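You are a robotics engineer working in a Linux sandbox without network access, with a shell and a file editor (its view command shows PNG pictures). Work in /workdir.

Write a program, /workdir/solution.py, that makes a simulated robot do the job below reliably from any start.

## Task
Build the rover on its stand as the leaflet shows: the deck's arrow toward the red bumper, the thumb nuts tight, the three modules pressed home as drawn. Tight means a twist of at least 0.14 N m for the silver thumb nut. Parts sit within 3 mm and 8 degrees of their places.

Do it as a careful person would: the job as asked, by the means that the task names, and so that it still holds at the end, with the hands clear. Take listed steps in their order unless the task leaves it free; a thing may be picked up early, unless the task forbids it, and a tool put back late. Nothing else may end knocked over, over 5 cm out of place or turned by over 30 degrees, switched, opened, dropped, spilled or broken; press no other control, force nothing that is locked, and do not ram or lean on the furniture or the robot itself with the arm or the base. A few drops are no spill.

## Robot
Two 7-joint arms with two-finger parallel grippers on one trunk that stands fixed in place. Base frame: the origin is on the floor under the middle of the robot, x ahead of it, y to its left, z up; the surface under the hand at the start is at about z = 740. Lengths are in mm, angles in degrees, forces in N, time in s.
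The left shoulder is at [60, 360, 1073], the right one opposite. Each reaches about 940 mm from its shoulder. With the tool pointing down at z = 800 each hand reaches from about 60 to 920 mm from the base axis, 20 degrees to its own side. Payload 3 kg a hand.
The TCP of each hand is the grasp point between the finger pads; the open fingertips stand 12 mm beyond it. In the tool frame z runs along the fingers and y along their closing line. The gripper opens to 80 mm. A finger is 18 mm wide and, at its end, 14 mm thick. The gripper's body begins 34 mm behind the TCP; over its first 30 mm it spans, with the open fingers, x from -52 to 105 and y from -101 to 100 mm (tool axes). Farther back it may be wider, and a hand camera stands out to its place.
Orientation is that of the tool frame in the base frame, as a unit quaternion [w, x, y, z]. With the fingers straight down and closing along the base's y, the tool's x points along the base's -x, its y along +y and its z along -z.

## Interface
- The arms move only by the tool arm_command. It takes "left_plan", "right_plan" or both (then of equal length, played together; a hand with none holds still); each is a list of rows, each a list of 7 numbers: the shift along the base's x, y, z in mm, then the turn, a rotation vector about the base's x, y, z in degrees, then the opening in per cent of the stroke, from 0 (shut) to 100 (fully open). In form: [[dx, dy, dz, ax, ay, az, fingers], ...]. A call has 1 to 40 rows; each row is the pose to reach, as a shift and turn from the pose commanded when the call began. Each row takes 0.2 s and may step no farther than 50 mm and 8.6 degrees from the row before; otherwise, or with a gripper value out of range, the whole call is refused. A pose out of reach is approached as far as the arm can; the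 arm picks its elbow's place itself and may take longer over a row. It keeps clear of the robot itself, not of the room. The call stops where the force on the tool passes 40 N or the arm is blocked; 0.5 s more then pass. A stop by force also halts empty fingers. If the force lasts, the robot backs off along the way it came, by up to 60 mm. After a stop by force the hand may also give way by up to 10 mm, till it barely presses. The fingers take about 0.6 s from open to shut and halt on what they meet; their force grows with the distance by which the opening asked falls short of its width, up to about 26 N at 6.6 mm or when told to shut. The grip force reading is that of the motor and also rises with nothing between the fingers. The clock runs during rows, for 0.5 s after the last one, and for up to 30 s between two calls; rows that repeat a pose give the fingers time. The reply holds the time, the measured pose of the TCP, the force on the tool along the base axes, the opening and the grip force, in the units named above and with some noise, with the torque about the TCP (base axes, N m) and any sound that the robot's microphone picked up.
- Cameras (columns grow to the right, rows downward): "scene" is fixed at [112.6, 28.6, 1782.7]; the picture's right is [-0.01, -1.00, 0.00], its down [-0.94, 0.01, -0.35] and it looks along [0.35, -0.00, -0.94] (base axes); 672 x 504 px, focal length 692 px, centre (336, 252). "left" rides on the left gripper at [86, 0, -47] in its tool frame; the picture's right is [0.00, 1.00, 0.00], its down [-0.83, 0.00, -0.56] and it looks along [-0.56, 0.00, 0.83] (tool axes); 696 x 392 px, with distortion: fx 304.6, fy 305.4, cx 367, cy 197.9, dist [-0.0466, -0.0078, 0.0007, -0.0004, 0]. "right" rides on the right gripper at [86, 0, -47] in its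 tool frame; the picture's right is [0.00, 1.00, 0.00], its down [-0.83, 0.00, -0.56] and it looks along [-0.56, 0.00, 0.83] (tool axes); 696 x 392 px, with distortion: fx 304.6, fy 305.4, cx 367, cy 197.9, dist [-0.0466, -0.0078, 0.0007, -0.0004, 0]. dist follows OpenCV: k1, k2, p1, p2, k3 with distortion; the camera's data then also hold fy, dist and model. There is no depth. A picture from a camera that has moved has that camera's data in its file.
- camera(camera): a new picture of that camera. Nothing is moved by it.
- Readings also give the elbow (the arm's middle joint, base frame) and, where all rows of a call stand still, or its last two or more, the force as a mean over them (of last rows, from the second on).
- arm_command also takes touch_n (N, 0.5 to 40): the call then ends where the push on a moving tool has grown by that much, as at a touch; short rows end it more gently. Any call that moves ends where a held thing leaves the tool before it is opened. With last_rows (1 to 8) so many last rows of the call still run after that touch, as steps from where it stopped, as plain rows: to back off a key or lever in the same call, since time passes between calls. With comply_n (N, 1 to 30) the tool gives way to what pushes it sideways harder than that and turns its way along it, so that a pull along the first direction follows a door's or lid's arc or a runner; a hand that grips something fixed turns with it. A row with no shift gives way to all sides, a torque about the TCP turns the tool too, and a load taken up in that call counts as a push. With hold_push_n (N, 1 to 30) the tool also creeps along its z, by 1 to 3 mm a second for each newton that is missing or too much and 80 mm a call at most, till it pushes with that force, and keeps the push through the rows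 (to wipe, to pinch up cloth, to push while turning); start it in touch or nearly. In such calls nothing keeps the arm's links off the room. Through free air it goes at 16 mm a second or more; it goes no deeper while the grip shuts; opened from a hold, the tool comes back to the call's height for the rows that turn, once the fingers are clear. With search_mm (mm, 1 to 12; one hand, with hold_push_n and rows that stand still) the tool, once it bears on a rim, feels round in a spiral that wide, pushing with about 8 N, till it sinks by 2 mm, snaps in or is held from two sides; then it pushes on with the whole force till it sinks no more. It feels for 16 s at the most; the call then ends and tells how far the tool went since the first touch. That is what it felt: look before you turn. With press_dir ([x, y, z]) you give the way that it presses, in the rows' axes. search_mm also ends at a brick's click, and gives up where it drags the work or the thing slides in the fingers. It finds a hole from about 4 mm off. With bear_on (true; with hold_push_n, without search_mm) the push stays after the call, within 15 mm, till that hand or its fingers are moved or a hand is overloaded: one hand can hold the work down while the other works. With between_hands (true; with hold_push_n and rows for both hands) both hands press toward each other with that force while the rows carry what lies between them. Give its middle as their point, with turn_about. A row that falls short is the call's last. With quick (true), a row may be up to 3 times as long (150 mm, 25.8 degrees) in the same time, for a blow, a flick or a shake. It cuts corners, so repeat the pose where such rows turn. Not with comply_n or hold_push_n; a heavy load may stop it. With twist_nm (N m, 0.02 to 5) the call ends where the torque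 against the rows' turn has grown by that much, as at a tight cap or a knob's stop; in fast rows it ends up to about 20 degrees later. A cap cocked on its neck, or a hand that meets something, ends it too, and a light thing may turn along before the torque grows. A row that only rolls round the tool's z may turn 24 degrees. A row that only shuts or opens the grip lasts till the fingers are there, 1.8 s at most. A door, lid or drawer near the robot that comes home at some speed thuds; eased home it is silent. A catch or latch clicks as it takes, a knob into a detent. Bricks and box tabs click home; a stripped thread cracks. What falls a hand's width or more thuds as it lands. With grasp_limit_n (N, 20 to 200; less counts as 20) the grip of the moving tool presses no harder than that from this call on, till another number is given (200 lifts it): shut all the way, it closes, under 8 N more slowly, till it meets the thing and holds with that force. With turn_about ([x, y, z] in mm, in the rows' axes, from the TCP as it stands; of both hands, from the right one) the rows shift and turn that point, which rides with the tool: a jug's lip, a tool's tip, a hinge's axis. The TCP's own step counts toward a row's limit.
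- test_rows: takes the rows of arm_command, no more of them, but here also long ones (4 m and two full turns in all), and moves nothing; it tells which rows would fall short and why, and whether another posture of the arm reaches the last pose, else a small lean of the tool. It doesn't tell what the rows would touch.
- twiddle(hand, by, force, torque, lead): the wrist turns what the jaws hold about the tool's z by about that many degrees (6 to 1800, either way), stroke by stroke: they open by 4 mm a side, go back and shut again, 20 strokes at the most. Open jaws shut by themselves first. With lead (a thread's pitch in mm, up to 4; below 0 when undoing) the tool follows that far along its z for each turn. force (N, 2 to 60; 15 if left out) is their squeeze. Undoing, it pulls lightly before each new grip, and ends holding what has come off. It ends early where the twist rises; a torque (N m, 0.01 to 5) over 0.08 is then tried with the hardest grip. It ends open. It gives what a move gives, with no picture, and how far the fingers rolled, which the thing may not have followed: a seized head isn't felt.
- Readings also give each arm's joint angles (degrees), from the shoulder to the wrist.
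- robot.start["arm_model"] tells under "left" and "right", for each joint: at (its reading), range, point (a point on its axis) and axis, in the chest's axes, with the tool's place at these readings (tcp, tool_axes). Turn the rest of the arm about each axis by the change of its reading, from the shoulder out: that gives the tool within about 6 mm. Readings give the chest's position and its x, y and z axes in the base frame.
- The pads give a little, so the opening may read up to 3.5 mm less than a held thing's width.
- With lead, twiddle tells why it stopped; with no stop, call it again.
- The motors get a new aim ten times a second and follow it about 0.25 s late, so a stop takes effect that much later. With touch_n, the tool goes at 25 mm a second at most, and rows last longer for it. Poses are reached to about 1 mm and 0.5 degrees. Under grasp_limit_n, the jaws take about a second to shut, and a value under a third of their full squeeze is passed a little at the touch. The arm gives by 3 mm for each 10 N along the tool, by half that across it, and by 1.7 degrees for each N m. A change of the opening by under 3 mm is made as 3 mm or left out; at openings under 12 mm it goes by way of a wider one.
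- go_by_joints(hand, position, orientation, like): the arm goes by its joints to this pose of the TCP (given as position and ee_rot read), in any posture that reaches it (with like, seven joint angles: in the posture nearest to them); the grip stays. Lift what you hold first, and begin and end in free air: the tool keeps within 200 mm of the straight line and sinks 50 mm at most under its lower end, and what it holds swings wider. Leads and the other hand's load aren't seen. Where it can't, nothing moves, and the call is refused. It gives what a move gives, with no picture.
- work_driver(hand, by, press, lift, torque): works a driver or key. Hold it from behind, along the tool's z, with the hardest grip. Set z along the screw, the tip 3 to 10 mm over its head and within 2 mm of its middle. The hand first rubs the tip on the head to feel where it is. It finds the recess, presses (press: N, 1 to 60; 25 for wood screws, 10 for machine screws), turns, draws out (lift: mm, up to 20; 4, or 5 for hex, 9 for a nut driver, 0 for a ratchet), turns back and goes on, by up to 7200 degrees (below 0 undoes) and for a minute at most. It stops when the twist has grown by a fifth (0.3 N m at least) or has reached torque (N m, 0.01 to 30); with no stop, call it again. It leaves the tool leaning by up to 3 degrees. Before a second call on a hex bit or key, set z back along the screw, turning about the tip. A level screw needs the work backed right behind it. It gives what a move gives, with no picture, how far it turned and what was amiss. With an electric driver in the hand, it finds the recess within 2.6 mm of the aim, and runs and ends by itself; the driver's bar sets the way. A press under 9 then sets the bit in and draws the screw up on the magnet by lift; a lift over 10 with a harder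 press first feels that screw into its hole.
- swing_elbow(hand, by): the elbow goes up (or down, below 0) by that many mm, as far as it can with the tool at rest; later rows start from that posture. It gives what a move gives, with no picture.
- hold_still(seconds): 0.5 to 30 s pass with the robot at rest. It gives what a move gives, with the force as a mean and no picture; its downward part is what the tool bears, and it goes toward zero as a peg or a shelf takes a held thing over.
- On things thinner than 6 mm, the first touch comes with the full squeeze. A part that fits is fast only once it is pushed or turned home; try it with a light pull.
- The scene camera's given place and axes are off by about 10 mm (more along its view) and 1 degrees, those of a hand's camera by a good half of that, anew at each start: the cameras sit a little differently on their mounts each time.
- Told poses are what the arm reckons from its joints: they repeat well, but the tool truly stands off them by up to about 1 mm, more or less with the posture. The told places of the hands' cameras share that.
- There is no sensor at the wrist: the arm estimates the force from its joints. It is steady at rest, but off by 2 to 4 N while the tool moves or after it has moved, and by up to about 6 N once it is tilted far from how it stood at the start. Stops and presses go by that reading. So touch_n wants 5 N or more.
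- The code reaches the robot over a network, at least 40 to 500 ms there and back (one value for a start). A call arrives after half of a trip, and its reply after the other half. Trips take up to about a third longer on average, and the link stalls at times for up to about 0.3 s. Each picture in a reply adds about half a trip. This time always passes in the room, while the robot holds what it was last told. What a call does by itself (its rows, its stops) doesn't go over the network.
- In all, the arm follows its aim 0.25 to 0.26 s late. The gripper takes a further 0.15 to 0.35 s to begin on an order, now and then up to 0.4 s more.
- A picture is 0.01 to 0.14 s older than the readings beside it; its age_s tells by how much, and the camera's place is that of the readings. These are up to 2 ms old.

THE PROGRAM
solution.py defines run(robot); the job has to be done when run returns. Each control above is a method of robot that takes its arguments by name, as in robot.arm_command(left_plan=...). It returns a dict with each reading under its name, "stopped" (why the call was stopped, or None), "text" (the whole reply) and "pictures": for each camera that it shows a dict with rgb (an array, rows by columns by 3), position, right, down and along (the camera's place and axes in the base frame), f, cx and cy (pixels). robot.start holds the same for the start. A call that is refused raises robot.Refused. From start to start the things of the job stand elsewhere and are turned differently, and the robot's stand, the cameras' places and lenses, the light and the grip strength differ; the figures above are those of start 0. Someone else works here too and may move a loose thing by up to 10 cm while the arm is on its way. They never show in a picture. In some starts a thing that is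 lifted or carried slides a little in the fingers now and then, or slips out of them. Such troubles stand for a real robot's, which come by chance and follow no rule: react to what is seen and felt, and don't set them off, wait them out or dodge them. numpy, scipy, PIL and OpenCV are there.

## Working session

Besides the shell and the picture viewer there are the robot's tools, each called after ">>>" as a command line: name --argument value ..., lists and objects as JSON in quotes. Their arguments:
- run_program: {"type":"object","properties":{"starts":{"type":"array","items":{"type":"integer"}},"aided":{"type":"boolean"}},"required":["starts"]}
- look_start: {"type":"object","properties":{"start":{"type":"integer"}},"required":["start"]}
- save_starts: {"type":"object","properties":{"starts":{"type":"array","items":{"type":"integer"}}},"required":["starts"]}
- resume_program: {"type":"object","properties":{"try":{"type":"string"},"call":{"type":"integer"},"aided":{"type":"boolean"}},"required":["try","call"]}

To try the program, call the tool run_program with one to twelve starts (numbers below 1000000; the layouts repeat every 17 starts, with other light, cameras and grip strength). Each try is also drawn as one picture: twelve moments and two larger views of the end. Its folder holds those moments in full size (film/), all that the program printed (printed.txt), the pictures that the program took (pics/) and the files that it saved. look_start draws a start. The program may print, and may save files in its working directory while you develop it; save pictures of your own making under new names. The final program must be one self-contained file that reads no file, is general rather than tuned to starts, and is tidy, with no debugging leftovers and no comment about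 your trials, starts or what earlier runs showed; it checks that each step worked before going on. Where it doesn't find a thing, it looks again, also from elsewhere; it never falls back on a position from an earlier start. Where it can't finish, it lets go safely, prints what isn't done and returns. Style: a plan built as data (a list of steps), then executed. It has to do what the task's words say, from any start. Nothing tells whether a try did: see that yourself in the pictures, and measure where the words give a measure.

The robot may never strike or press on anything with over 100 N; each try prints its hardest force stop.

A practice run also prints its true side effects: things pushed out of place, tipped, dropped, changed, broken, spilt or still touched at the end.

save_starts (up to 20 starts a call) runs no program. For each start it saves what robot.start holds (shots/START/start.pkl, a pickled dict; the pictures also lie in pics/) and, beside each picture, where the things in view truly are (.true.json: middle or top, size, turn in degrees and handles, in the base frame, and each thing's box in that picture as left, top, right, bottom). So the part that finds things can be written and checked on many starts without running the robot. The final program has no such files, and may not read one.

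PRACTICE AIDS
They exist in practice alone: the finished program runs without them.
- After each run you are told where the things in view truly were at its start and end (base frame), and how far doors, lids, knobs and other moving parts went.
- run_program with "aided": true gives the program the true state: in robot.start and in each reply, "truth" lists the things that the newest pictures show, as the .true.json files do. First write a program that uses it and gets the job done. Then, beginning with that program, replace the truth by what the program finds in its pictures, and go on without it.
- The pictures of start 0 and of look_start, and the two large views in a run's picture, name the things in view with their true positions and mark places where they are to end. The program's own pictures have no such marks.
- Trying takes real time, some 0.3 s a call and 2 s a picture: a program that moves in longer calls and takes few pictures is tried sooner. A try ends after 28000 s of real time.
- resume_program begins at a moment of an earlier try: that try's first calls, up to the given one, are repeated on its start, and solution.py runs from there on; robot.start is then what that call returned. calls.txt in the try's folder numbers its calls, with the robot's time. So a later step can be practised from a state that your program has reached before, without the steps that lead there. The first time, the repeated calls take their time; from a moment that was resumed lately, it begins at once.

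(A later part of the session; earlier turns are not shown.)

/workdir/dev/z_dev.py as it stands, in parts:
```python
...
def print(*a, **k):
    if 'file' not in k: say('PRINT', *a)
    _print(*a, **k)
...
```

>>> run_program --starts '[680,681,683,684,685,688,689,690,692,693,694,695]' --aided false

```text
start 680: the program ran to its end; ended at 1710 s after 1100 calls; force stops 0; side effects: none; picture: runs/039_start680/film.png
truly, at the start (base frame, mm): wheel drive middle [543.0, 297.0, 768.0], turned -74.0 degrees; wheel drive middle [450.0, 284.0, 768.0], turned -122.0 degrees; wheel drive middle [660.0, 140.0, 763.0], turned -35.0 degrees; wheel drive middle [426.0, 184.0, 768.0], turned 38.0 degrees; rover battery middle [467.0, 25.0, 757.0], turned -18.0 degrees; deck spacer middle [371.0, -132.0, 760.0], turned -82.0 degrees; deck spacer middle [627.0, -137.0, 760.0], turned -90.0 degrees; deck spacer middle [478.0, -243.0, 760.0], turned -12.0 degrees; deck spacer middle [693.0, -418.0, 752.0], turned 34.0 degrees; rover deck middle [578.0, -323.0, 781.0], turned -90.0 degrees; silver thumb nut middle [352.0, 109.0, 750.0], turned 91.0 degrees; silver thumb nut middle [405.0, -285.0, 754.0], turned -3.0 degrees; silver thumb nut middle [427.0, -137.0, 754.0], turned -80.0 degrees; silver thumb nut middle [500.0, -105.0, 754.0], turned 88.0 degrees; motor driver middle [494.0, -294.0, 757.0], turned 31.0 degrees; rover controller middle [483.0, -177.0, 754.0], turned -7.0 degrees
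truly, at the end (base frame, mm): wheel drive middle [592.0, -152.0, 793.0], turned 90.0 degrees; wheel drive middle [524.0, -152.0, 793.0], turned -89.0 degrees; wheel drive middle [524.0, 16.0, 793.0], turned -90.0 degrees; wheel drive middle [592.0, 16.0, 793.0], turned 90.0 degrees; rover battery middle [558.0, -68.0, 793.0], turned 90.0 degrees; deck spacer middle [594.0, -107.0, 794.0], turned -75.0 degrees; deck spacer middle [522.0, -108.0, 794.0], turned -59.0 degrees; deck spacer middle [522.0, -28.0, 794.0], turned -53.0 degrees; rover deck middle [558.0, -68.0, 827.0], turned -90.0 degrees; silver thumb nut middle [522.0, -108.0, 815.0], turned 66.0 degrees; silver thumb nut middle [522.0, -28.0, 815.0], turned -36.0 degrees; silver thumb nut middle [594.0, -28.0, 815.0], turned -118.0 degrees; silver thumb nut middle [594.0, -108.0, 815.0], turned 45.0 degrees; motor driver middle [558.0, 10.0, 820.0], turned -90.0 degrees; rover controller middle [559.0, -148.0, 817.0], turned -90.0 degrees; range sensor middle [558.0, -69.0, 856.0], turned -90.0 degrees
The rover is built.

start 681: the program ran to its end; ended at 1893 s after 1232 calls; force stops 1, the hardest at 40 N; side effects: none; picture: runs/039_start681/film.png
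truly, at the start (base frame, mm): wheel drive middle [355.0, 272.0, 781.0], turned -90.0 degrees; wheel drive middle [301.0, 444.0, 768.0], turned 50.0 degrees; wheel drive middle [402.0, 384.0, 768.0], turned 32.0 degrees; wheel drive middle [538.0, 383.0, 768.0], turned 176.0 degrees; rover battery middle [369.0, 139.0, 757.0], turned -163.0 degrees; deck spacer middle [273.0, -15.0, 760.0], turned 30.0 degrees; deck spacer middle [404.0, -242.0, 760.0], turned -59.0 degrees; deck spacer middle [400.0, -100.0, 760.0], turned -116.0 degrees; deck spacer middle [393.0, -296.0, 760.0], turned 68.0 degrees; rover deck middle [478.0, -173.0, 781.0], turned -90.0 degrees; silver thumb nut middle [291.0, -69.0, 754.0], turned 15.0 degrees; silver thumb nut middle [257.0, 83.0, 750.0], turned 58.0 degrees; silver thumb nut middle [255.0, 201.0, 748.0], turned 147.0 degrees; silver thumb nut middle [255.0, -233.0, 748.0], turned -149.0 degrees; motor driver middle [334.0, -143.0, 758.0], turned -79.0 degrees; rover controller middle [331.0, -7.0, 754.0], turned -24.0 degrees
truly, at the end (base frame, mm): wheel drive middle [423.0, -2.0, 793.0], turned -90.0 degrees; wheel drive middle [424.0, 166.0, 793.0], turned -90.0 degrees; wheel drive middle [491.0, -2.0, 793.0], turned 90.0 degrees; wheel drive middle [492.0, 166.0, 793.0], turned 90.0 degrees; rover deck middle [458.0, 82.0, 827.0], turned -90.0 degrees; silver thumb nut middle [494.0, 122.0, 815.0], turned -82.0 degrees; silver thumb nut middle [494.0, 42.0, 815.0], turned 0.0 degrees; silver thumb nut middle [422.0, 122.0, 815.0], turned -53.0 degrees; silver thumb nut middle [422.0, 42.0, 815.0], turned 56.0 degrees; motor driver middle [458.0, 160.0, 821.0], turned -90.0 degrees; rover controller middle [459.0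, 2.0, 818.0], turned -90.0 degrees; range sensor middle [458.0, 80.0, 856.0], turned -90.0 degrees
place the rear left wheel drive: the wheel drive isn't where it was
The rover is built.

start 683: the program ran to its end; ended at 2296 s after 1380 calls; force stops 0; side effects: none; picture: runs/039_start683/film.png
truly, at the start (base frame, mm): wheel drive middle [555.0, 222.0, 781.0], turned -91.0 degrees; wheel drive middle [536.0, 398.0, 768.0], turned -26.0 degrees; wheel drive middle [616.0, 205.0, 773.0], turned 145.0 degrees; wheel drive middle [650.0, 357.0, 768.0], turned -161.0 degrees; rover battery middle [749.0, 265.0, 757.0], turned 57.0 degrees; deck spacer middle [468.0, 168.0, 760.0], turned -83.0 degrees; deck spacer middle [531.0, -244.0, 760.0], turned 66.0 degrees; deck spacer middle [546.0, -298.0, 760.0], turned 132.0 degrees; deck spacer middle [756.0, -20.0, 746.0], turned -84.0 degrees; rover deck middle [678.0, -223.0, 781.0], turned -90.0 degrees; silver thumb nut middle [594.0, 5.0, 754.0], turned -16.0 degrees; silver thumb nut middle [555.0, -2.0, 754.0], turned -9.0 degrees; silver thumb nut middle [451.0, -309.0, 750.0], turned -88.0 degrees; silver thumb nut middle [465.0, 92.0, 754.0], turned 42.0 degrees; motor driver middle [740.0, -85.0, 758.0], turned 109.0 degrees; rover controller middle [536.0, -413.0, 746.0], turned 118.0 degrees
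truly, at the end (base frame, mm): wheel drive middle [691.0, 117.0, 793.0], turned 90.0 degrees; wheel drive middle [624.0, 116.0, 793.0], turned -90.0 degrees; wheel drive middle [624.0, -51.0, 793.0], turned -90.0 degrees; wheel drive middle [691.0, -52.0, 793.0], turned 90.0 degrees; deck spacer middle [621.0, 73.0, 794.0], turned -93.0 degrees; deck spacer middle [622.0, -7.0, 794.0], turned -84.0 degrees; rover deck middle [658.0, 32.0, 827.0], turned -90.0 degrees; silver thumb nut middle [622.0, 73.0, 815.0], turned 149.0 degrees; silver thumb nut middle [694.0, 73.0, 815.0], turned -9.0 degrees; silver thumb nut middle [622.0, -7.0, 815.0], turned 12.0 degrees; silver thumb nut middle [694.0, -7.0, 815.0], turned -96.0 degrees; motor driver middle [658.0, 110.0, 821.0], turned -90.0 degrees; rover controller middle [659.0, -48.0, 817.0], turned -90.0 degrees; range sensor middle [658.0, 31.0, 856.0], turned -90.0 degrees
make room round the chassis: the thumb nut isn't where it was
place the front right spacer: the left hand didn't get all the way (stopped in row 1 (left hand): the held thing left the tool; the commanded pose is now the measured one)
place the range sensor: the range sensor lies otherwise than it seemed
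The rover is built.

start 684: the program ran to its end; ended at 2375 s after 1466 calls; force stops 0; side effects: none; picture: runs/039_start684/film.png
truly, at the start (base frame, mm): wheel drive middle [365.0, 252.0, 768.0], turned -5.0 degrees; wheel drive middle [339.0, 338.0, 768.0], turned 81.0 degrees; wheel drive middle [617.0, 409.0, 763.0], turned -69.0 degrees; wheel drive middle [535.0, 313.0, 771.0], turned 76.0 degrees; rover battery middle [409.0, 128.0, 757.0], turned -46.0 degrees; deck spacer middle [359.0, -20.0, 760.0], turned 176.0 degrees; deck spacer middle [426.0, -169.0, 760.0], turned 53.0 degrees; deck spacer middle [605.0, -27.0, 746.0], turned 93.0 degrees; deck spacer middle [389.0, -186.0, 760.0], turned -161.0 degrees; rover deck middle [528.0, -173.0, 781.0], turned -90.0 degrees; silver thumb nut middle [307.0, 106.0, 750.0], turned -90.0 degrees; silver thumb nut middle [302.0, -19.0, 750.0], turned -90.0 degrees; silver thumb nut middle [306.0, -103.0, 749.0], turned -92.0 degrees; silver thumb nut middle [342.0, -233.0, 754.0], turned -131.0 degrees; motor driver middle [408.0, -237.0, 757.0], turned -60.0 degrees; rover controller middle [388.0, -373.0, 746.0], turned 176.0 degrees
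truly, at the end (base frame, mm): wheel drive middle [474.0, 167.0, 793.0], turned -90.0 degrees; wheel drive middle [473.0, -1.0, 793.0], turned -90.0 degrees; wheel drive middle [541.0, -1.0, 793.0], turned 90.0 degrees; wheel drive middle [542.0, 166.0, 793.0], turned 90.0 degrees; deck spacer middle [471.0, 123.0, 794.0], turned 25.0 degrees; rover deck middle [507.0, 83.0, 827.0], turned -90.0 degrees; silver thumb nut middle [471.0, 123.0, 815.0], turned 45.0 degrees; silver thumb nut middle [471.0, 43.0, 815.0], turned -126.0 degrees; silver thumb nut middle [543.0, 123.0, 815.0], turned -98.0 degrees; silver thumb nut middle [543.0, 43.0, 815.0], turned -115.0 degrees; motor driver middle [507.0, 161.0, 821.0], turned -90.0 degrees; rover controller middle [508.0, 3.0, 817.0], turned -90.0 degrees; range sensor middle [507.0, 82.0, 856.0], turned -90.0 degrees
place the front left wheel drive: the left hand didn't get all the way (stopped in row 9 (left hand): the held thing left the tool; the commanded pose is now the measured one)
The rover is built.

start 685: the program ran to its end; ended at 1948 s after 1211 calls; force stops 0; side effects: none; picture: runs/039_start685/film.png
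truly, at the start (base frame, mm): wheel drive middle [573.0, 289.0, 768.0], turned 59.0 degrees; wheel drive middle [469.0, 164.0, 768.0], turned 134.0 degrees; wheel drive middle [510.0, 34.0, 768.0], turned -141.0 degrees; wheel drive middle [721.0, 130.0, 763.0], turned -77.0 degrees; rover battery middle [430.0, -58.0, 757.0], turned -73.0 degrees; deck spacer middle [420.0, -177.0, 760.0], turned 1.0 degrees; deck spacer middle [504.0, -330.0, 760.0], turned -33.0 degrees; deck spacer middle [527.0, -247.0, 760.0], turned 69.0 degrees; deck spacer middle [626.0, -447.0, 760.0], turned -179.0 degrees; rover deck middle [628.0, -323.0, 781.0], turned -90.0 degrees; silver thumb nut middle [401.0, 151.0, 750.0], turned -86.0 degrees; silver thumb nut middle [417.0, -125.0, 754.0], turned -113.0 degrees; silver thumb nut middle [466.0, -279.0, 754.0], turned -13.0 degrees; silver thumb nut middle [414.0, 106.0, 754.0], turned -169.0 degrees; motor driver middle [555.0, -298.0, 757.0], turned 19.0 degrees; rover controller middle [730.0, -189.0, 746.0], turned -129.0 degrees
truly, at the end (base frame, mm): wheel drive middle [575.0, 16.0, 793.0], turned -90.0 degrees; wheel drive middle [642.0, 16.0, 793.0], turned 90.0 degrees; wheel drive middle [643.0, -152.0, 793.0], turned 90.0 degrees; wheel drive middle [575.0, -152.0, 793.0], turned -90.0 degrees; rover battery middle [608.0, -68.0, 792.0], turned -90.0 degrees; deck spacer middle [573.0, -28.0, 794.0], turned -29.0 degrees; deck spacer middle [645.0, -28.0, 794.0], turned 122.0 degrees; deck spacer middle [573.0, -107.0, 794.0], turned -169.0 degrees; rover deck middle [608.0, -68.0, 827.0], turned -90.0 degrees; silver thumb nut middle [573.0, -108.0, 815.0], turned 26.0 degrees; silver thumb nut middle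 [644.0, -28.0, 815.0], turned -160.0 degrees; silver thumb nut middle [645.0, -108.0, 815.0], turned 112.0 degrees; silver thumb nut middle [572.0, -28.0, 815.0], turned -12.0 degrees; motor driver middle [609.0, 10.0, 820.0], turned -90.0 degrees; rover controller middle [608.0, -148.0, 817.0], turned -91.0 degrees; range sensor middle [608.0, -69.0, 856.0], turned -90.0 degrees
The rover is built.

start 688: the program ran to its end; ended at 1615 s after 1120 calls; force stops 0; side effects: none; picture: runs/039_start688/film.png
truly, at the start (base frame, mm): wheel drive middle [357.0, 211.0, 768.0], turned -12.0 degrees; wheel drive middle [367.0, 274.0, 768.0], turned -90.0 degrees; wheel drive middle [475.0, 160.0, 773.0], turned 115.0 degrees; wheel drive middle [587.0, 215.0, 768.0], turned 174.0 degrees; rover battery middle [334.0, 58.0, 757.0], turned -33.0 degrees; deck spacer middle [335.0, -268.0, 760.0], turned -162.0 degrees; deck spacer middle [585.0, -154.0, 760.0], turned -8.0 degrees; deck spacer middle [448.0, -319.0, 760.0], turned -92.0 degrees; deck spacer middle [443.0, -185.0, 760.0], turned 148.0 degrees; rover deck middle [528.0, -273.0, 781.0], turned -90.0 degrees; silver thumb nut middle [351.0, -150.0, 754.0], turned -3.0 degrees; silver thumb nut middle [375.0, -13.0, 754.0], turned 26.0 degrees; silver thumb nut middle [321.0, -321.0, 754.0], turned 53.0 degrees; silver thumb nut middle [322.0, -213.0, 754.0], turned -122.0 degrees; motor driver middle [377.0, -311.0, 757.0], turned -172.0 degrees; rover controller middle [602.0, -94.0, 752.0], turned 107.0 degrees
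truly, at the end (base frame, mm): wheel drive middle [473.0, 66.0, 793.0], turned -90.0 degrees; wheel drive middle [541.0, -102.0, 793.0], turned 90.0 degrees; wheel drive middle [473.0, -102.0, 793.0], turned -90.0 degrees; wheel drive middle [542.0, 66.0, 793.0], turned 90.0 degrees; deck spacer middle [471.0, 22.0, 794.0], turned 104.0 degrees; deck spacer middle [471.0, -58.0, 794.0], turned 3.0 degrees; rover deck middle [508.0, -18.0, 827.0], turned -90.0 degrees; silver thumb nut middle [543.0, -58.0, 815.0], turned 101.0 degrees; silver thumb nut middle [543.0, 22.0, 815.0], turned 24.0 degrees; silver thumb nut middle [471.0, -58.0, 815.0], turned -53.0 degrees; silver thumb nut middle [471.0, 22.0, 815.0], turned -117.0 degrees; motor driver middle [508.0, 60.0, 820.0], turned -90.0 degrees; rover controller middle [509.0, -98.0, 817.0], turned -90.0 degrees; range sensor middle [508.0, -20.0, 856.0], turned -90.0 degrees
place the front right wheel drive: the left hand didn't get all the way (stopped (left hand): the held thing left the tool; the commanded pose is now the measured one)
place the range sensor: the jaws missed the range sensor
The rover is built.

start 689: the program ran to its end; ended at 1989 s after 1159 calls; force stops 0; side effects: none; picture: runs/039_start689/film.png
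truly, at the start (base frame, mm): wheel drive middle [403.0, 203.0, 768.0], turned -93.0 degrees; wheel drive middle [658.0, 217.0, 763.0], turned -42.0 degrees; wheel drive middle [574.0, 183.0, 773.0], turned -99.0 degrees; wheel drive middle [521.0, 407.0, 768.0], turned 9.0 degrees; rover battery middle [398.0, 104.0, 757.0], turned -26.0 degrees; deck spacer middle [364.0, -170.0, 760.0], turned -138.0 degrees; deck spacer middle [489.0, -46.0, 760.0], turned 30.0 degrees; deck spacer middle [437.0, -210.0, 760.0], turned 59.0 degrees; deck spacer middle [433.0, -145.0, 760.0], turned -158.0 degrees; rover deck middle [578.0, -223.0, 781.0], turned -90.0 degrees; silver thumb nut middle [620.0, 16.0, 754.0], turned -76.0 degrees; silver thumb nut middle [355.0, -271.0, 748.0], turned -90.0 degrees; silver thumb nut middle [357.0, -40.0, 750.0], turned 153.0 degrees; silver thumb nut middle [357.0, -312.0, 750.0], turned 93.0 degrees; motor driver middle [498.0, -177.0, 758.0], turned 30.0 degrees; rover controller middle [464.0, -253.0, 758.0], turned -90.0 degrees
truly, at the end (base frame, mm): wheel drive middle [592.0, 116.0, 793.0], turned 90.0 degrees; wheel drive middle [523.0, 115.0, 793.0], turned -89.0 degrees; wheel drive middle [525.0, -53.0, 793.0], turned -89.0 degrees; wheel drive middle [592.0, -52.0, 793.0], turned 90.0 degrees; deck spacer middle [522.0, -8.0, 794.0], turned 68.0 degrees; deck spacer middle [522.0, 72.0, 794.0], turned 65.0 degrees; rover deck middle [558.0, 32.0, 827.0], turned -90.0 degrees; silver thumb nut middle [594.0, 72.0, 815.0], turned -8.0 degrees; silver thumb nut middle [522.0, 71.0, 815.0], turned 5.0 degrees; silver thumb nut middle [594.0, -8.0, 815.0], turned -109.0 degrees; silver thumb nut middle [522.0,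 -9.0, 815.0], turned 68.0 degrees; motor driver middle [558.0, 110.0, 820.0], turned -90.0 degrees; rover controller middle [559.0, -48.0, 817.0], turned -90.0 degrees; range sensor middle [558.0, 30.0, 856.0], turned -90.0 degrees
make room round the chassis: the fingers met something beside the thumb nut
place the rear right thumb nut: the fingers met something beside the thumb nut
The rover is built.

start 690: the program ran to its end; ended at 3478 s after 2167 calls; force stops 0; side effects: rover drive on the floor; picture: runs/039_start690/film.png
truly, at the start (base frame, mm): wheel drive middle [379.0, 148.0, 768.0], turned 77.0 degrees; wheel drive middle [687.0, 156.0, 765.0], turned -62.0 degrees; wheel drive middle [558.0, 133.0, 768.0], turned -110.0 degrees; wheel drive middle [646.0, 323.0, 763.0], turned -74.0 degrees; rover battery middle [446.0, 12.0, 757.0], turned -78.0 degrees; deck spacer middle [373.0, 42.0, 760.0], turned -154.0 degrees; deck spacer middle [634.0, -114.0, 760.0], turned 69.0 degrees; deck spacer middle [501.0, -202.0, 760.0], turned -169.0 degrees; deck spacer middle [736.0, -297.0, 752.0], turned 60.0 degrees; rover deck middle [578.0, -273.0, 781.0], turned -90.0 degrees; silver thumb nut middle [351.0, -21.0, 750.0], turned 69.0 degrees; silver thumb nut middle [405.0, -301.0, 754.0], turned 150.0 degrees; silver thumb nut middle [355.0, -143.0, 748.0], turned -67.0 degrees; silver thumb nut middle [418.0, -86.0, 754.0], turned 146.0 degrees; motor driver middle [495.0, -452.0, 750.0], turned -18.0 degrees; rover controller middle [507.0, -270.0, 754.0], turned 168.0 degrees
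truly, at the end (base frame, mm): wheel drive middle [124.0, 333.0, 25.0], turned 115.0 degrees; wheel drive middle [525.0, 66.0, 793.0], turned -90.0 degrees; wheel drive middle [592.0, 65.0, 793.0], turned 89.0 degrees; wheel drive middle [591.0, -103.0, 793.0], turned 90.0 degrees; rover battery middle [446.0, 12.0, 757.0], turned -78.0 degrees; deck spacer middle [373.0, 42.0, 760.0], turned -154.0 degrees; deck spacer middle [501.0, -202.0, 760.0], turned -169.0 degrees; deck spacer middle [736.0, -297.0, 752.0], turned 60.0 degrees; rover deck middle [578.0, -273.0, 781.0], turned -90.0 degrees; silver thumb nut middle [351.0, -21.0, 750.0], turned 69.0 degrees; silver thumb nut middle [405.0, -301.0, 754.0], turned 150.0 degrees; silver thumb nut middle [355.0, -143.0, 748.0], turned -67.0 degrees; silver thumb nut middle [418.0, -86.0, 754.0], turned 146.0 degrees; motor driver middle [495.0, -452.0, 750.0], turned -18.0 degrees; rover controller middle [507.0, -270.0, 754.0], turned 168.0 degrees; range sensor middle [463.0, -361.0, 767.0], turned -90.0 degrees
place the front left wheel drive: the right hand didn't get all the way (stopped in row 5 (right hand): the held thing left the tool; the commanded pose is now the measured one)
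place the front right wheel drive: no wheel drive lies where a hand can take it
place the front right wheel drive: no wheel drive lies where a hand can take it
place the front right wheel drive: no wheel drive lies where a hand can take it
place the front right wheel drive: no wheel drive lies where a hand can take it
place the front right wheel drive: no wheel drive lies where a hand can take it
place the front right wheel drive: no wheel drive lies where a hand can take it
place the front right wheel drive: no wheel drive lies where a hand can take it
place the front right wheel drive: no wheel drive lies where a hand can take it
place the front right wheel drive: no wheel drive lies where a hand can take it
place the front right wheel drive: no wheel drive lies where a hand can take it
Not done: place the front right wheel drive, place the battery, place the rear left spacer, place the front left spacer, place the rear right spacer, place the front right spacer, check the parts under the deck, place the deck, place the rear left thumb nut, tighten the rear left thumb nut, place the front left thumb nut, tighten the front left thumb nut, place the rear right thumb nut, tighten the rear right thumb nut, place the front right thumb nut, tighten the front right thumb nut, place the controller, press the controller, place the motor driver, press the motor driver, place the range sensor, press the range sensor, check the rover

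start 692: the program ran to its end; ended at 2483 s after 1322 calls; force stops 0; side effects: none; picture: runs/039_start692/film.png
truly, at the start (base frame, mm): wheel drive middle [419.0, 30.0, 768.0], turned 109.0 degrees; wheel drive middle [538.0, 214.0, 780.0], turned -104.0 degrees; wheel drive middle [587.0, 87.0, 774.0], turned -76.0 degrees; wheel drive middle [630.0, 229.0, 768.0], turned 176.0 degrees; rover battery middle [650.0, 129.0, 756.0], turned -166.0 degrees; deck spacer middle [658.0, -99.0, 746.0], turned -93.0 degrees; deck spacer middle [641.0, -169.0, 760.0], turned 170.0 degrees; deck spacer middle [655.0, -371.0, 746.0], turned -92.0 degrees; deck spacer middle [677.0, -130.0, 752.0], turned -87.0 degrees; rover deck middle [578.0, -323.0, 781.0], turned -90.0 degrees; silver thumb nut middle [376.0, -157.0, 754.0], turned 129.0 degrees; silver thumb nut middle [352.0, 127.0, 750.0], turned 97.0 degrees; silver thumb nut middle [364.0, -336.0, 754.0], turned 12.0 degrees; silver thumb nut middle [366.0, -374.0, 754.0], turned 177.0 degrees; motor driver middle [463.0, -476.0, 750.0], turned -13.0 degrees; rover controller middle [487.0, -224.0, 754.0], turned -108.0 degrees
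truly, at the end (base frame, mm): wheel drive middle [591.0, 16.0, 793.0], turned 90.0 degrees; wheel drive middle [593.0, -152.0, 793.0], turned 91.0 degrees; wheel drive middle [525.0, -152.0, 793.0], turned -90.0 degrees; wheel drive middle [524.0, 15.0, 793.0], turned -90.0 degrees; rover battery middle [558.0, -68.0, 792.0], turned 91.0 degrees; deck spacer middle [522.0, -29.0, 794.0], turned -67.0 degrees; deck spacer middle [594.0, -29.0, 794.0], turned -90.0 degrees; deck spacer middle [594.0, -108.0, 794.0], turned -128.0 degrees; rover deck middle [558.0, -69.0, 827.0], turned -90.0 degrees; silver thumb nut middle [594.0, -28.0, 815.0], turned 156.0 degrees; silver thumb nut middle [522.0, -108.0, 815.0], turned 75.0 degrees; silver thumb nut middle [594.0, -108.0, 815.0], turned -164.0 degrees; silver thumb nut middle [522.0, -28.0, 815.0], turned 86.0 degrees; motor driver middle [558.0, 9.0, 821.0], turned -90.0 degrees; rover controller middle [559.0, -149.0, 817.0], turned -90.0 degrees; range sensor middle [558.0, -70.0, 856.0], turned -90.0 degrees
make room round the chassis: the right hand didn't get all the way (stopped (right hand): the held thing left the tool; the commanded pose is now the measured one)
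make room round the chassis: the right hand didn't get all the way (stopped (right hand): the held thing left the tool; the commanded pose is now the measured one)
place the controller: the right hand didn't get all the way (stopped (right hand): the held thing left the tool; the commanded pose is now the measured one)
check the rover: the motor driver isn't seen in its place
The rover is built.

start 693: the program ran to its end; ended at 1933 s after 1166 calls; force stops 0; side effects: none; picture: runs/039_start693/film.png
truly, at the start (base frame, mm): wheel drive middle [586.0, 91.0, 765.0], turned 79.0 degrees; wheel drive middle [376.0, 195.0, 768.0], turned -119.0 degrees; wheel drive middle [383.0, 86.0, 779.0], turned -132.0 degrees; wheel drive middle [607.0, 197.0, 763.0], turned -84.0 degrees; rover battery middle [333.0, -66.0, 757.0], turned -1.0 degrees; deck spacer middle [318.0, -231.0, 760.0], turned -110.0 degrees; deck spacer middle [625.0, -184.0, 752.0], turned 121.0 degrees; deck spacer middle [435.0, -486.0, 760.0], turned 32.0 degrees; deck spacer middle [385.0, -231.0, 760.0], turned -58.0 degrees; rover deck middle [528.0, -373.0, 781.0], turned -90.0 degrees; silver thumb nut middle [325.0, -143.0, 754.0], turned -155.0 degrees; silver thumb nut middle [351.0, -347.0, 754.0], turned 68.0 degrees; silver thumb nut middle [444.0, -111.0, 754.0], turned -114.0 degrees; silver thumb nut middle [338.0, -471.0, 754.0], turned 86.0 degrees; motor driver middle [627.0, -389.0, 750.0], turned 33.0 degrees; rover controller middle [480.0, -573.0, 746.0], turned -58.0 degrees
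truly, at the end (base frame, mm): wheel drive middle [541.0, -34.0, 793.0], turned 90.0 degrees; wheel drive middle [475.0, -202.0, 792.0], turned 90.0 degrees; wheel drive middle [543.0, -202.0, 793.0], turned 90.0 degrees; wheel drive middle [474.0, -34.0, 793.0], turned -89.0 degrees; rover battery middle [508.0, -118.0, 793.0], turned -90.0 degrees; deck spacer middle [472.0, -78.0, 794.0], turned -125.0 degrees; deck spacer middle [544.0, -78.0, 794.0], turned -157.0 degrees; deck spacer middle [472.0, -158.0, 794.0], turned 111.0 degrees; deck spacer middle [545.0, -158.0, 794.0], turned 10.0 degrees; rover deck middle [508.0, -118.0, 827.0], turned -90.0 degrees; silver thumb nut middle [544.0, -78.0, 815.0], turned -30.0 degrees; silver thumb nut middle [472.0, -78.0, 815.0], turned -27.0 degrees; silver thumb nut middle [544.0, -158.0, 815.0], turned 168.0 degrees; silver thumb nut middle [472.0, -158.0, 815.0], turned -31.0 degrees; motor driver middle [507.0, -40.0, 820.0], turned -90.0 degrees; rover controller middle [508.0, -198.0, 817.0], turned -89.0 degrees
place the front right wheel drive: the left hand didn't get all the way (stopped (left hand): the held thing left the tool; the commanded pose is now the measured one)
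The rover is built.

start 694: the program ran to its end; ended at 1870 s after 1231 calls; force stops 0; side effects: none; picture: runs/039_start694/film.png
truly, at the start (base frame, mm): wheel drive middle [402.0, 200.0, 772.0], turned -10.0 degrees; wheel drive middle [287.0, 41.0, 768.0], turned 133.0 degrees; wheel drive middle [531.0, 225.0, 765.0], turned 75.0 degrees; wheel drive middle [421.0, 350.0, 768.0], turned 101.0 degrees; rover battery middle [280.0, 217.0, 757.0], turned -178.0 degrees; deck spacer middle [324.0, -105.0, 760.0], turned -57.0 degrees; deck spacer middle [582.0, -236.0, 752.0], turned -5.0 degrees; deck spacer middle [563.0, -47.0, 752.0], turned -53.0 degrees; deck spacer middle [463.0, -391.0, 752.0], turned -116.0 degrees; rover deck middle [478.0, -223.0, 781.0], turned -90.0 degrees; silver thumb nut middle [292.0, -165.0, 754.0], turned 108.0 degrees; silver thumb nut middle [539.0, 24.0, 754.0], turned 75.0 degrees; silver thumb nut middle [399.0, 8.0, 754.0], turned -174.0 degrees; silver thumb nut middle [278.0, -277.0, 754.0], turned 126.0 degrees; motor driver middle [351.0, -161.0, 757.0], turned 74.0 degrees; rover controller middle [364.0, -253.0, 758.0], turned -90.0 degrees
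truly, at the end (base frame, mm): wheel drive middle [423.0, 116.0, 793.0], turned -89.0 degrees; wheel drive middle [491.0, 116.0, 793.0], turned 90.0 degrees; wheel drive middle [492.0, -51.0, 793.0], turned 90.0 degrees; wheel drive middle [424.0, -52.0, 793.0], turned -90.0 degrees; deck spacer middle [422.0, 73.0, 794.0], turned -91.0 degrees; deck spacer middle [422.0, -8.0, 794.0], turned -163.0 degrees; rover deck middle [458.0, 32.0, 827.0], turned -90.0 degrees; silver thumb nut middle [494.0, -7.0, 815.0], turned -24.0 degrees; silver thumb nut middle [422.0, 72.0, 815.0], turned -89.0 degrees; silver thumb nut middle [494.0, 73.0, 815.0], turned -24.0 degrees; silver thumb nut middle [422.0, -8.0, 815.0], turned 138.0 degrees; motor driver middle [458.0, 110.0, 820.0], turned -90.0 degrees; rover controller middle [459.0, -48.0, 817.0], turned -89.0 degrees; range sensor middle [458.0, 31.0, 857.0], turned -90.0 degrees
place the front right wheel drive: the right hand didn't get all the way (stopped in row 5 (right hand): the held thing left the tool; the commanded pose is now the measured one)
The rover is built.

start 695: the program ran to its end; ended at 1618 s after 1062 calls; force stops 0; side effects: none; picture: runs/039_start695/film.png
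truly, at the start (base frame, mm): wheel drive middle [331.0, 145.0, 768.0], turned 131.0 degrees; wheel drive middle [483.0, 296.0, 768.0], turned 20.0 degrees; wheel drive middle [608.0, 299.0, 763.0], turned -85.0 degrees; wheel drive middle [523.0, 395.0, 768.0], turned -15.0 degrees; rover battery middle [330.0, 302.0, 757.0], turned 150.0 degrees; deck spacer middle [319.0, 87.0, 760.0], turned 3.0 degrees; deck spacer middle [447.0, -130.0, 760.0], turned 144.0 degrees; deck spacer middle [381.0, -113.0, 760.0], turned 163.0 degrees; deck spacer middle [624.0, -128.0, 752.0], turned 71.0 degrees; rover deck middle [528.0, -223.0, 781.0], turned -90.0 degrees; silver thumb nut middle [378.0, 7.0, 754.0], turned -128.0 degrees; silver thumb nut middle [599.0, 28.0, 750.0], turned -94.0 degrees; silver thumb nut middle [325.0, -234.0, 754.0], turned -44.0 degrees; silver thumb nut middle [317.0, 12.0, 754.0], turned -16.0 degrees; motor driver middle [416.0, -43.0, 758.0], turned 81.0 degrees; rover controller middle [410.0, -228.0, 755.0], turned -140.0 degrees
truly, at the end (base frame, mm): wheel drive middle [542.0, 116.0, 793.0], turned 90.0 degrees; wheel drive middle [474.0, 116.0, 793.0], turned -90.0 degrees; wheel drive middle [475.0, -52.0, 793.0], turned -89.0 degrees; wheel drive middle [543.0, -51.0, 793.0], turned 90.0 degrees; rover battery middle [507.0, 32.0, 791.0], turned 90.0 degrees; deck spacer middle [471.0, 72.0, 794.0], turned -18.0 degrees; deck spacer middle [543.0, 73.0, 794.0], turned -176.0 degrees; deck spacer middle [544.0, -7.0, 794.0], turned -94.0 degrees; deck spacer middle [472.0, -8.0, 794.0], turned -19.0 degrees; rover deck middle [509.0, 32.0, 827.0], turned -90.0 degrees; silver thumb nut middle [544.0, 73.0, 815.0],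 turned -154.0 degrees; silver thumb nut middle [544.0, -7.0, 815.0], turned 39.0 degrees; silver thumb nut middle [472.0, -8.0, 815.0], turned 116.0 degrees; silver thumb nut middle [472.0, 72.0, 815.0], turned -142.0 degrees; motor driver middle [508.0, 110.0, 821.0], turned -90.0 degrees; rover controller middle [509.0, -48.0, 818.0], turned -89.0 degrees
place the motor driver: the motor driver isn't where it was
The rover is built.
```

View /workdir/runs/039_start693/film.png

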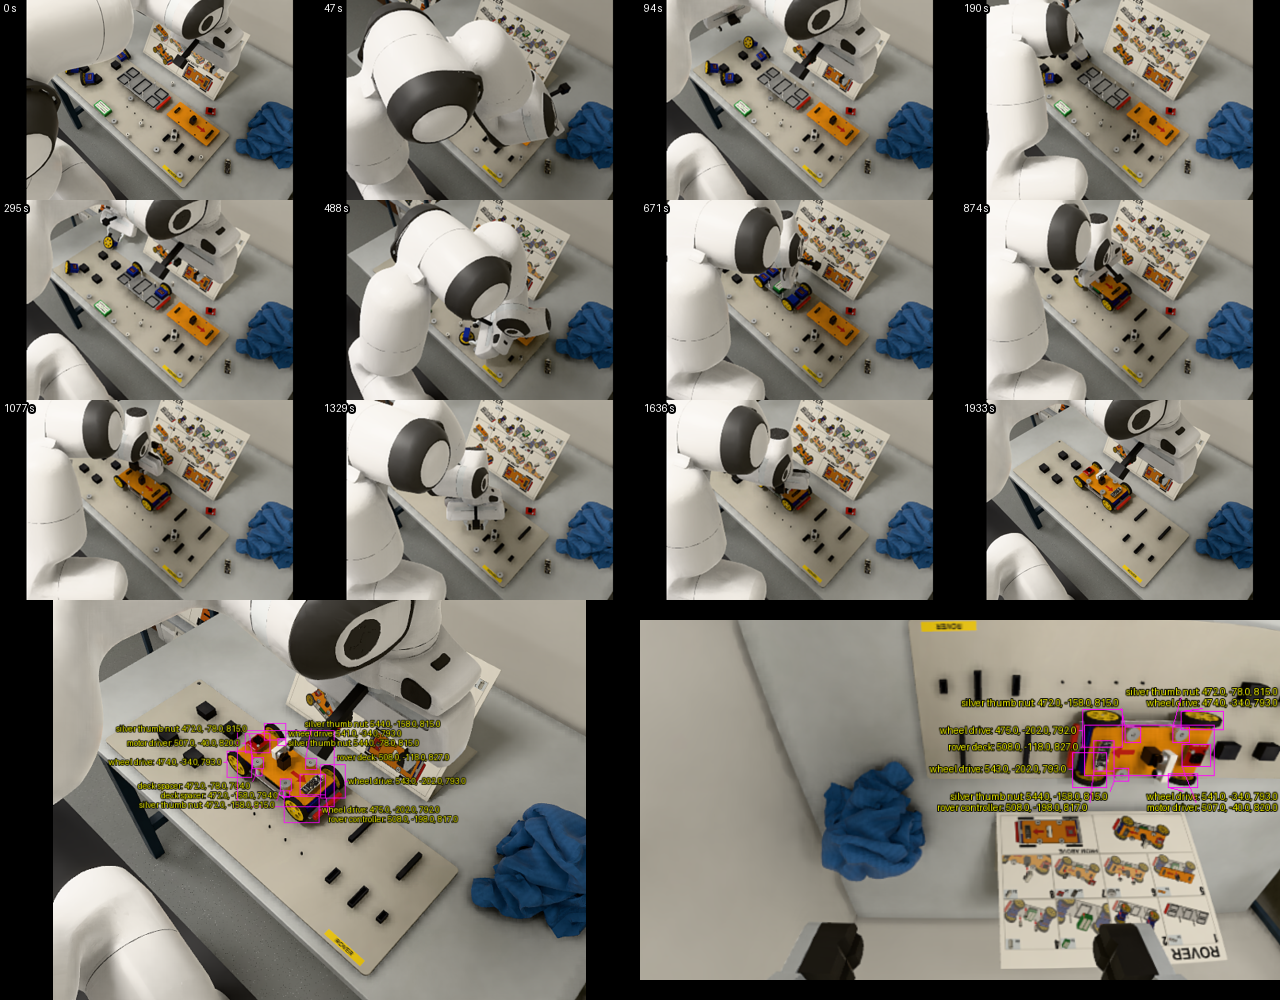

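```bash
cd /workdir/dev; cat replay.py; ls ../runs/039_start693/pics | wc -l; ls ../runs/039_start693/pics | head -8; cat ../runs/039_start693/printed.txt | head; head -3 ../runs/039_start693/calls.txt
```

```text
"""rebuild(run) -> Builder calibrated from a final-build run's own pictures; B.v(n, opening) gives a View"""
from lib import *
import json
def rebuild(r):
    d=rundir(r)+'/pics/'; names={int(f.split('_')[0]):f[:-4] for f in os.listdir(d) if f.endswith('.png') and not f.startswith('000')}
    ns=sorted(names); B=restore('31/269',min(int(os.path.basename(f)[2:-4]) for f in glob.glob(rundir('31/269')+'/ck*.pkl') if int(os.path.basename(f)[2:-4])>50))
    def v(n,opening=80):
        arm=[a for a in B.arms if a.side in names[n]][0]; p=json.load(open(d+names[n]+'.json')); p['rgb']=cv2.imread(d+names[n]+'.png')[...,::-1].copy()
        w=View(p,arm.mount,opening).placed(arm.frame,arm.correction); w.n=n; return w
    todo=list(ns)
    for a in B.arms: a.swing=lambda *x:True; a.look=lambda:v(todo.pop(0)); a.correction=np.eye(4)
    def sweep(arm):
        out=[]
        while arm.side in names[todo[0]] and len(out)<12: out.append(v(todo.pop(0)))
        return out
    B.sweep=sweep; B.find_kit(); B.v,B.ns=v,ns
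    return B
def target(v,z=10):
    ray=v.pose[:3,:3]@unit(np.array([0,-0.1,1])); return (v.eye+ray*(z-v.eye[2])/ray[2])[:2].round().astype(int).tolist()
def keep(B,name):
    pickle.dump(([(a.frame,a.correction) for a in B.arms],[([tuple(x) for x in s.solids],s.step,p) for s,p in B.scene.fixed[2:]],[(t.kind.name,t.pose) for t in B.scene.things]),open(f'cache/{name}.pkl','wb'))
262
000_left.json
000_left.png
000_right.json
000_right.png
000_scene.json
000_scene.png
004_left.json
004_left.png
place the front right wheel drive: the left hand didn't get all the way (stopped (left hand): the held thing left the tool; the commanded pose is now the measured one)
The rover is built.
1 1.8 s go_by_joints
2 3.4 s go_by_joints
3 4.7 s hold_still
```

```bash
cd /workdir/dev; cat > sheet2.py <<'E'
import sys,glob,os,cv2,numpy as np
r,t0,t1=sys.argv[1],float(sys.argv[2]),float(sys.argv[3]); step=int(sys.argv[4]) if len(sys.argv)>4 else 1
d=glob.glob(f'/workdir/runs/*{r.split("/")[0]}_start{r.split("/")[1]}')[0]
T={int(l.split()[0]):float(l.split()[1]) for l in open(d+'/calls.txt')}
fs=[(int(os.path.basename(f).split('_')[0]),f) for f in glob.glob(d+'/pics/*.png')]
fs=[(n,f) for n,f in sorted(fs) if n and t0<=T[n]<=t1][::step][:20]
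ims=[]
for n,f in fs:
    i=cv2.resize(cv2.imread(f),(400,225),interpolation=cv2.INTER_AREA); cv2.putText(i,f'{n} {T[n]:.0f}s {os.path.basename(f).split("_")[1][0]}',(4,16),0,0.55,(0,0,255),2); ims.append(i)
while len(ims)%4: ims.append(0*ims[0])
cv2.imwrite('/workdir/v/sheet.jpg',np.vstack([np.hstack(ims[k:k+4]) for k in range(0,len(ims),4)]),[1,88]); print([n for n,_ in fs])
E
python sheet2.py 39/693 330 560
```

```text
Traceback (most recent call last):
  File "/workdir/dev/sheet2.py", line 6, in <module>
    fs=[(n,f) for n,f in sorted(fs) if n and t0<=T[n]<=t1][::step][:20]
                                                 ~^^^
KeyError: 1169
```

View /workdir/v/sheet.jpg

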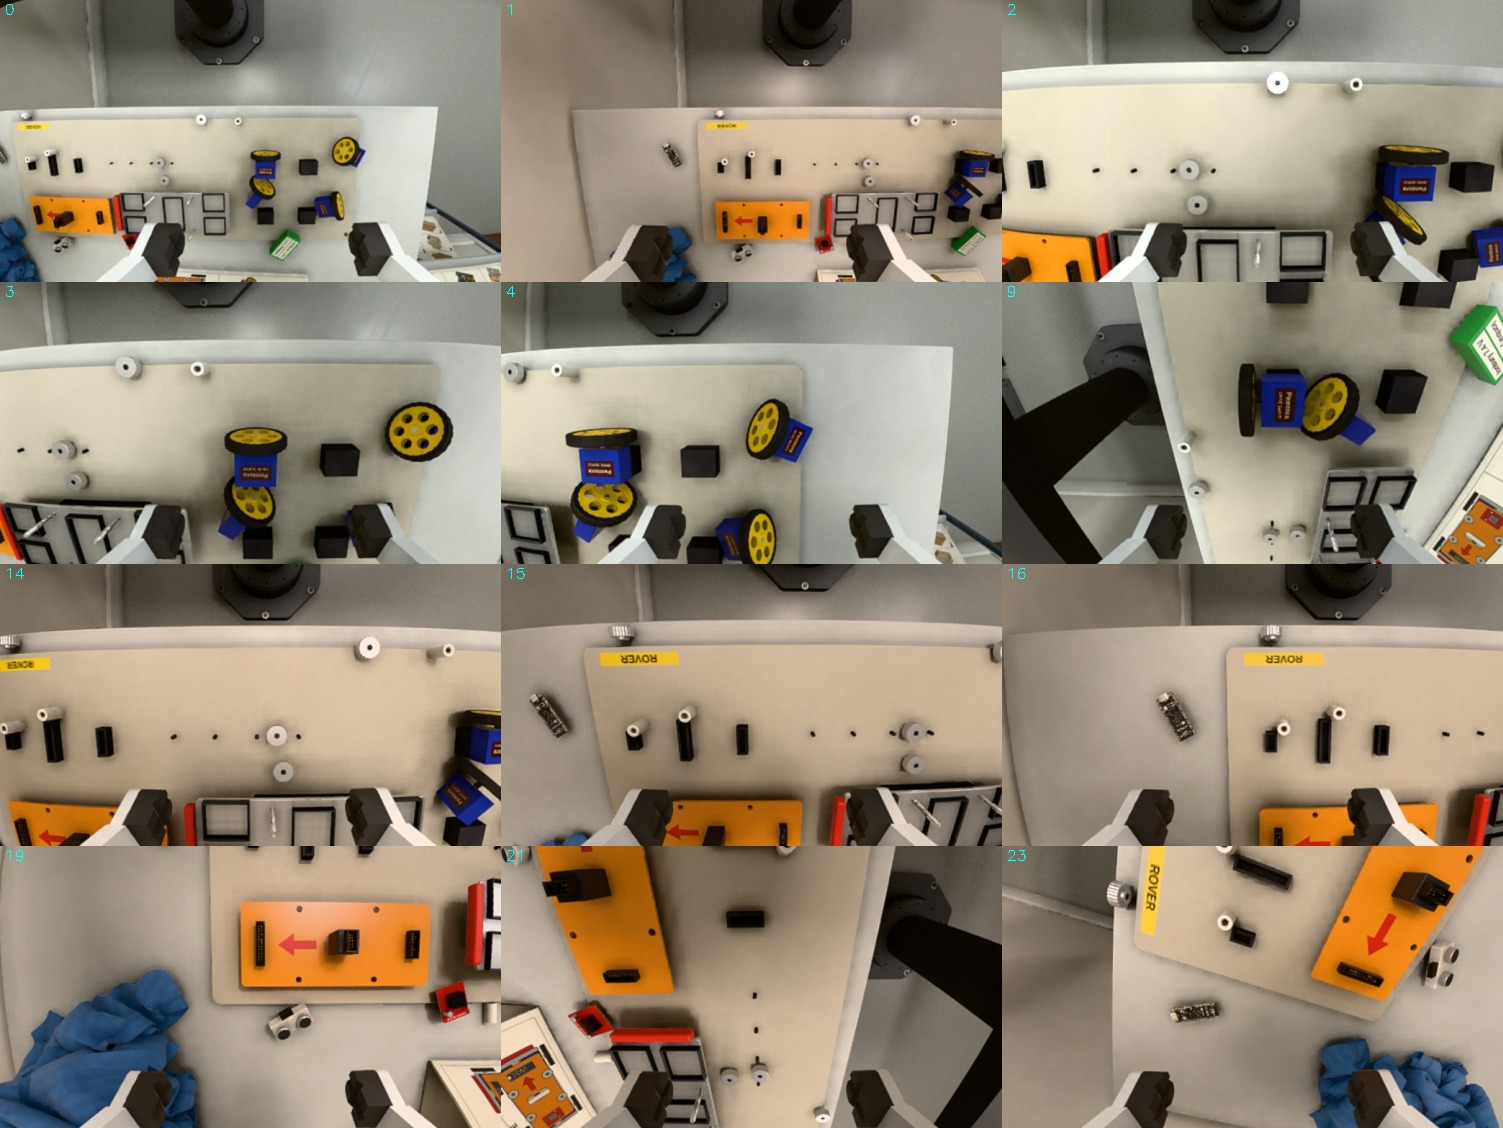

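```bash
cd /workdir/dev; sed -i 's/t0<=T\[n\]<=t1/t0<=T.get(n,1e9)<=t1/' sheet2.py; python sheet2.py 39/693 350 560
```

```text
[225, 236, 242, 247, 261, 265, 268, 273, 277, 280, 283, 286, 291, 296, 307, 314, 318]
```

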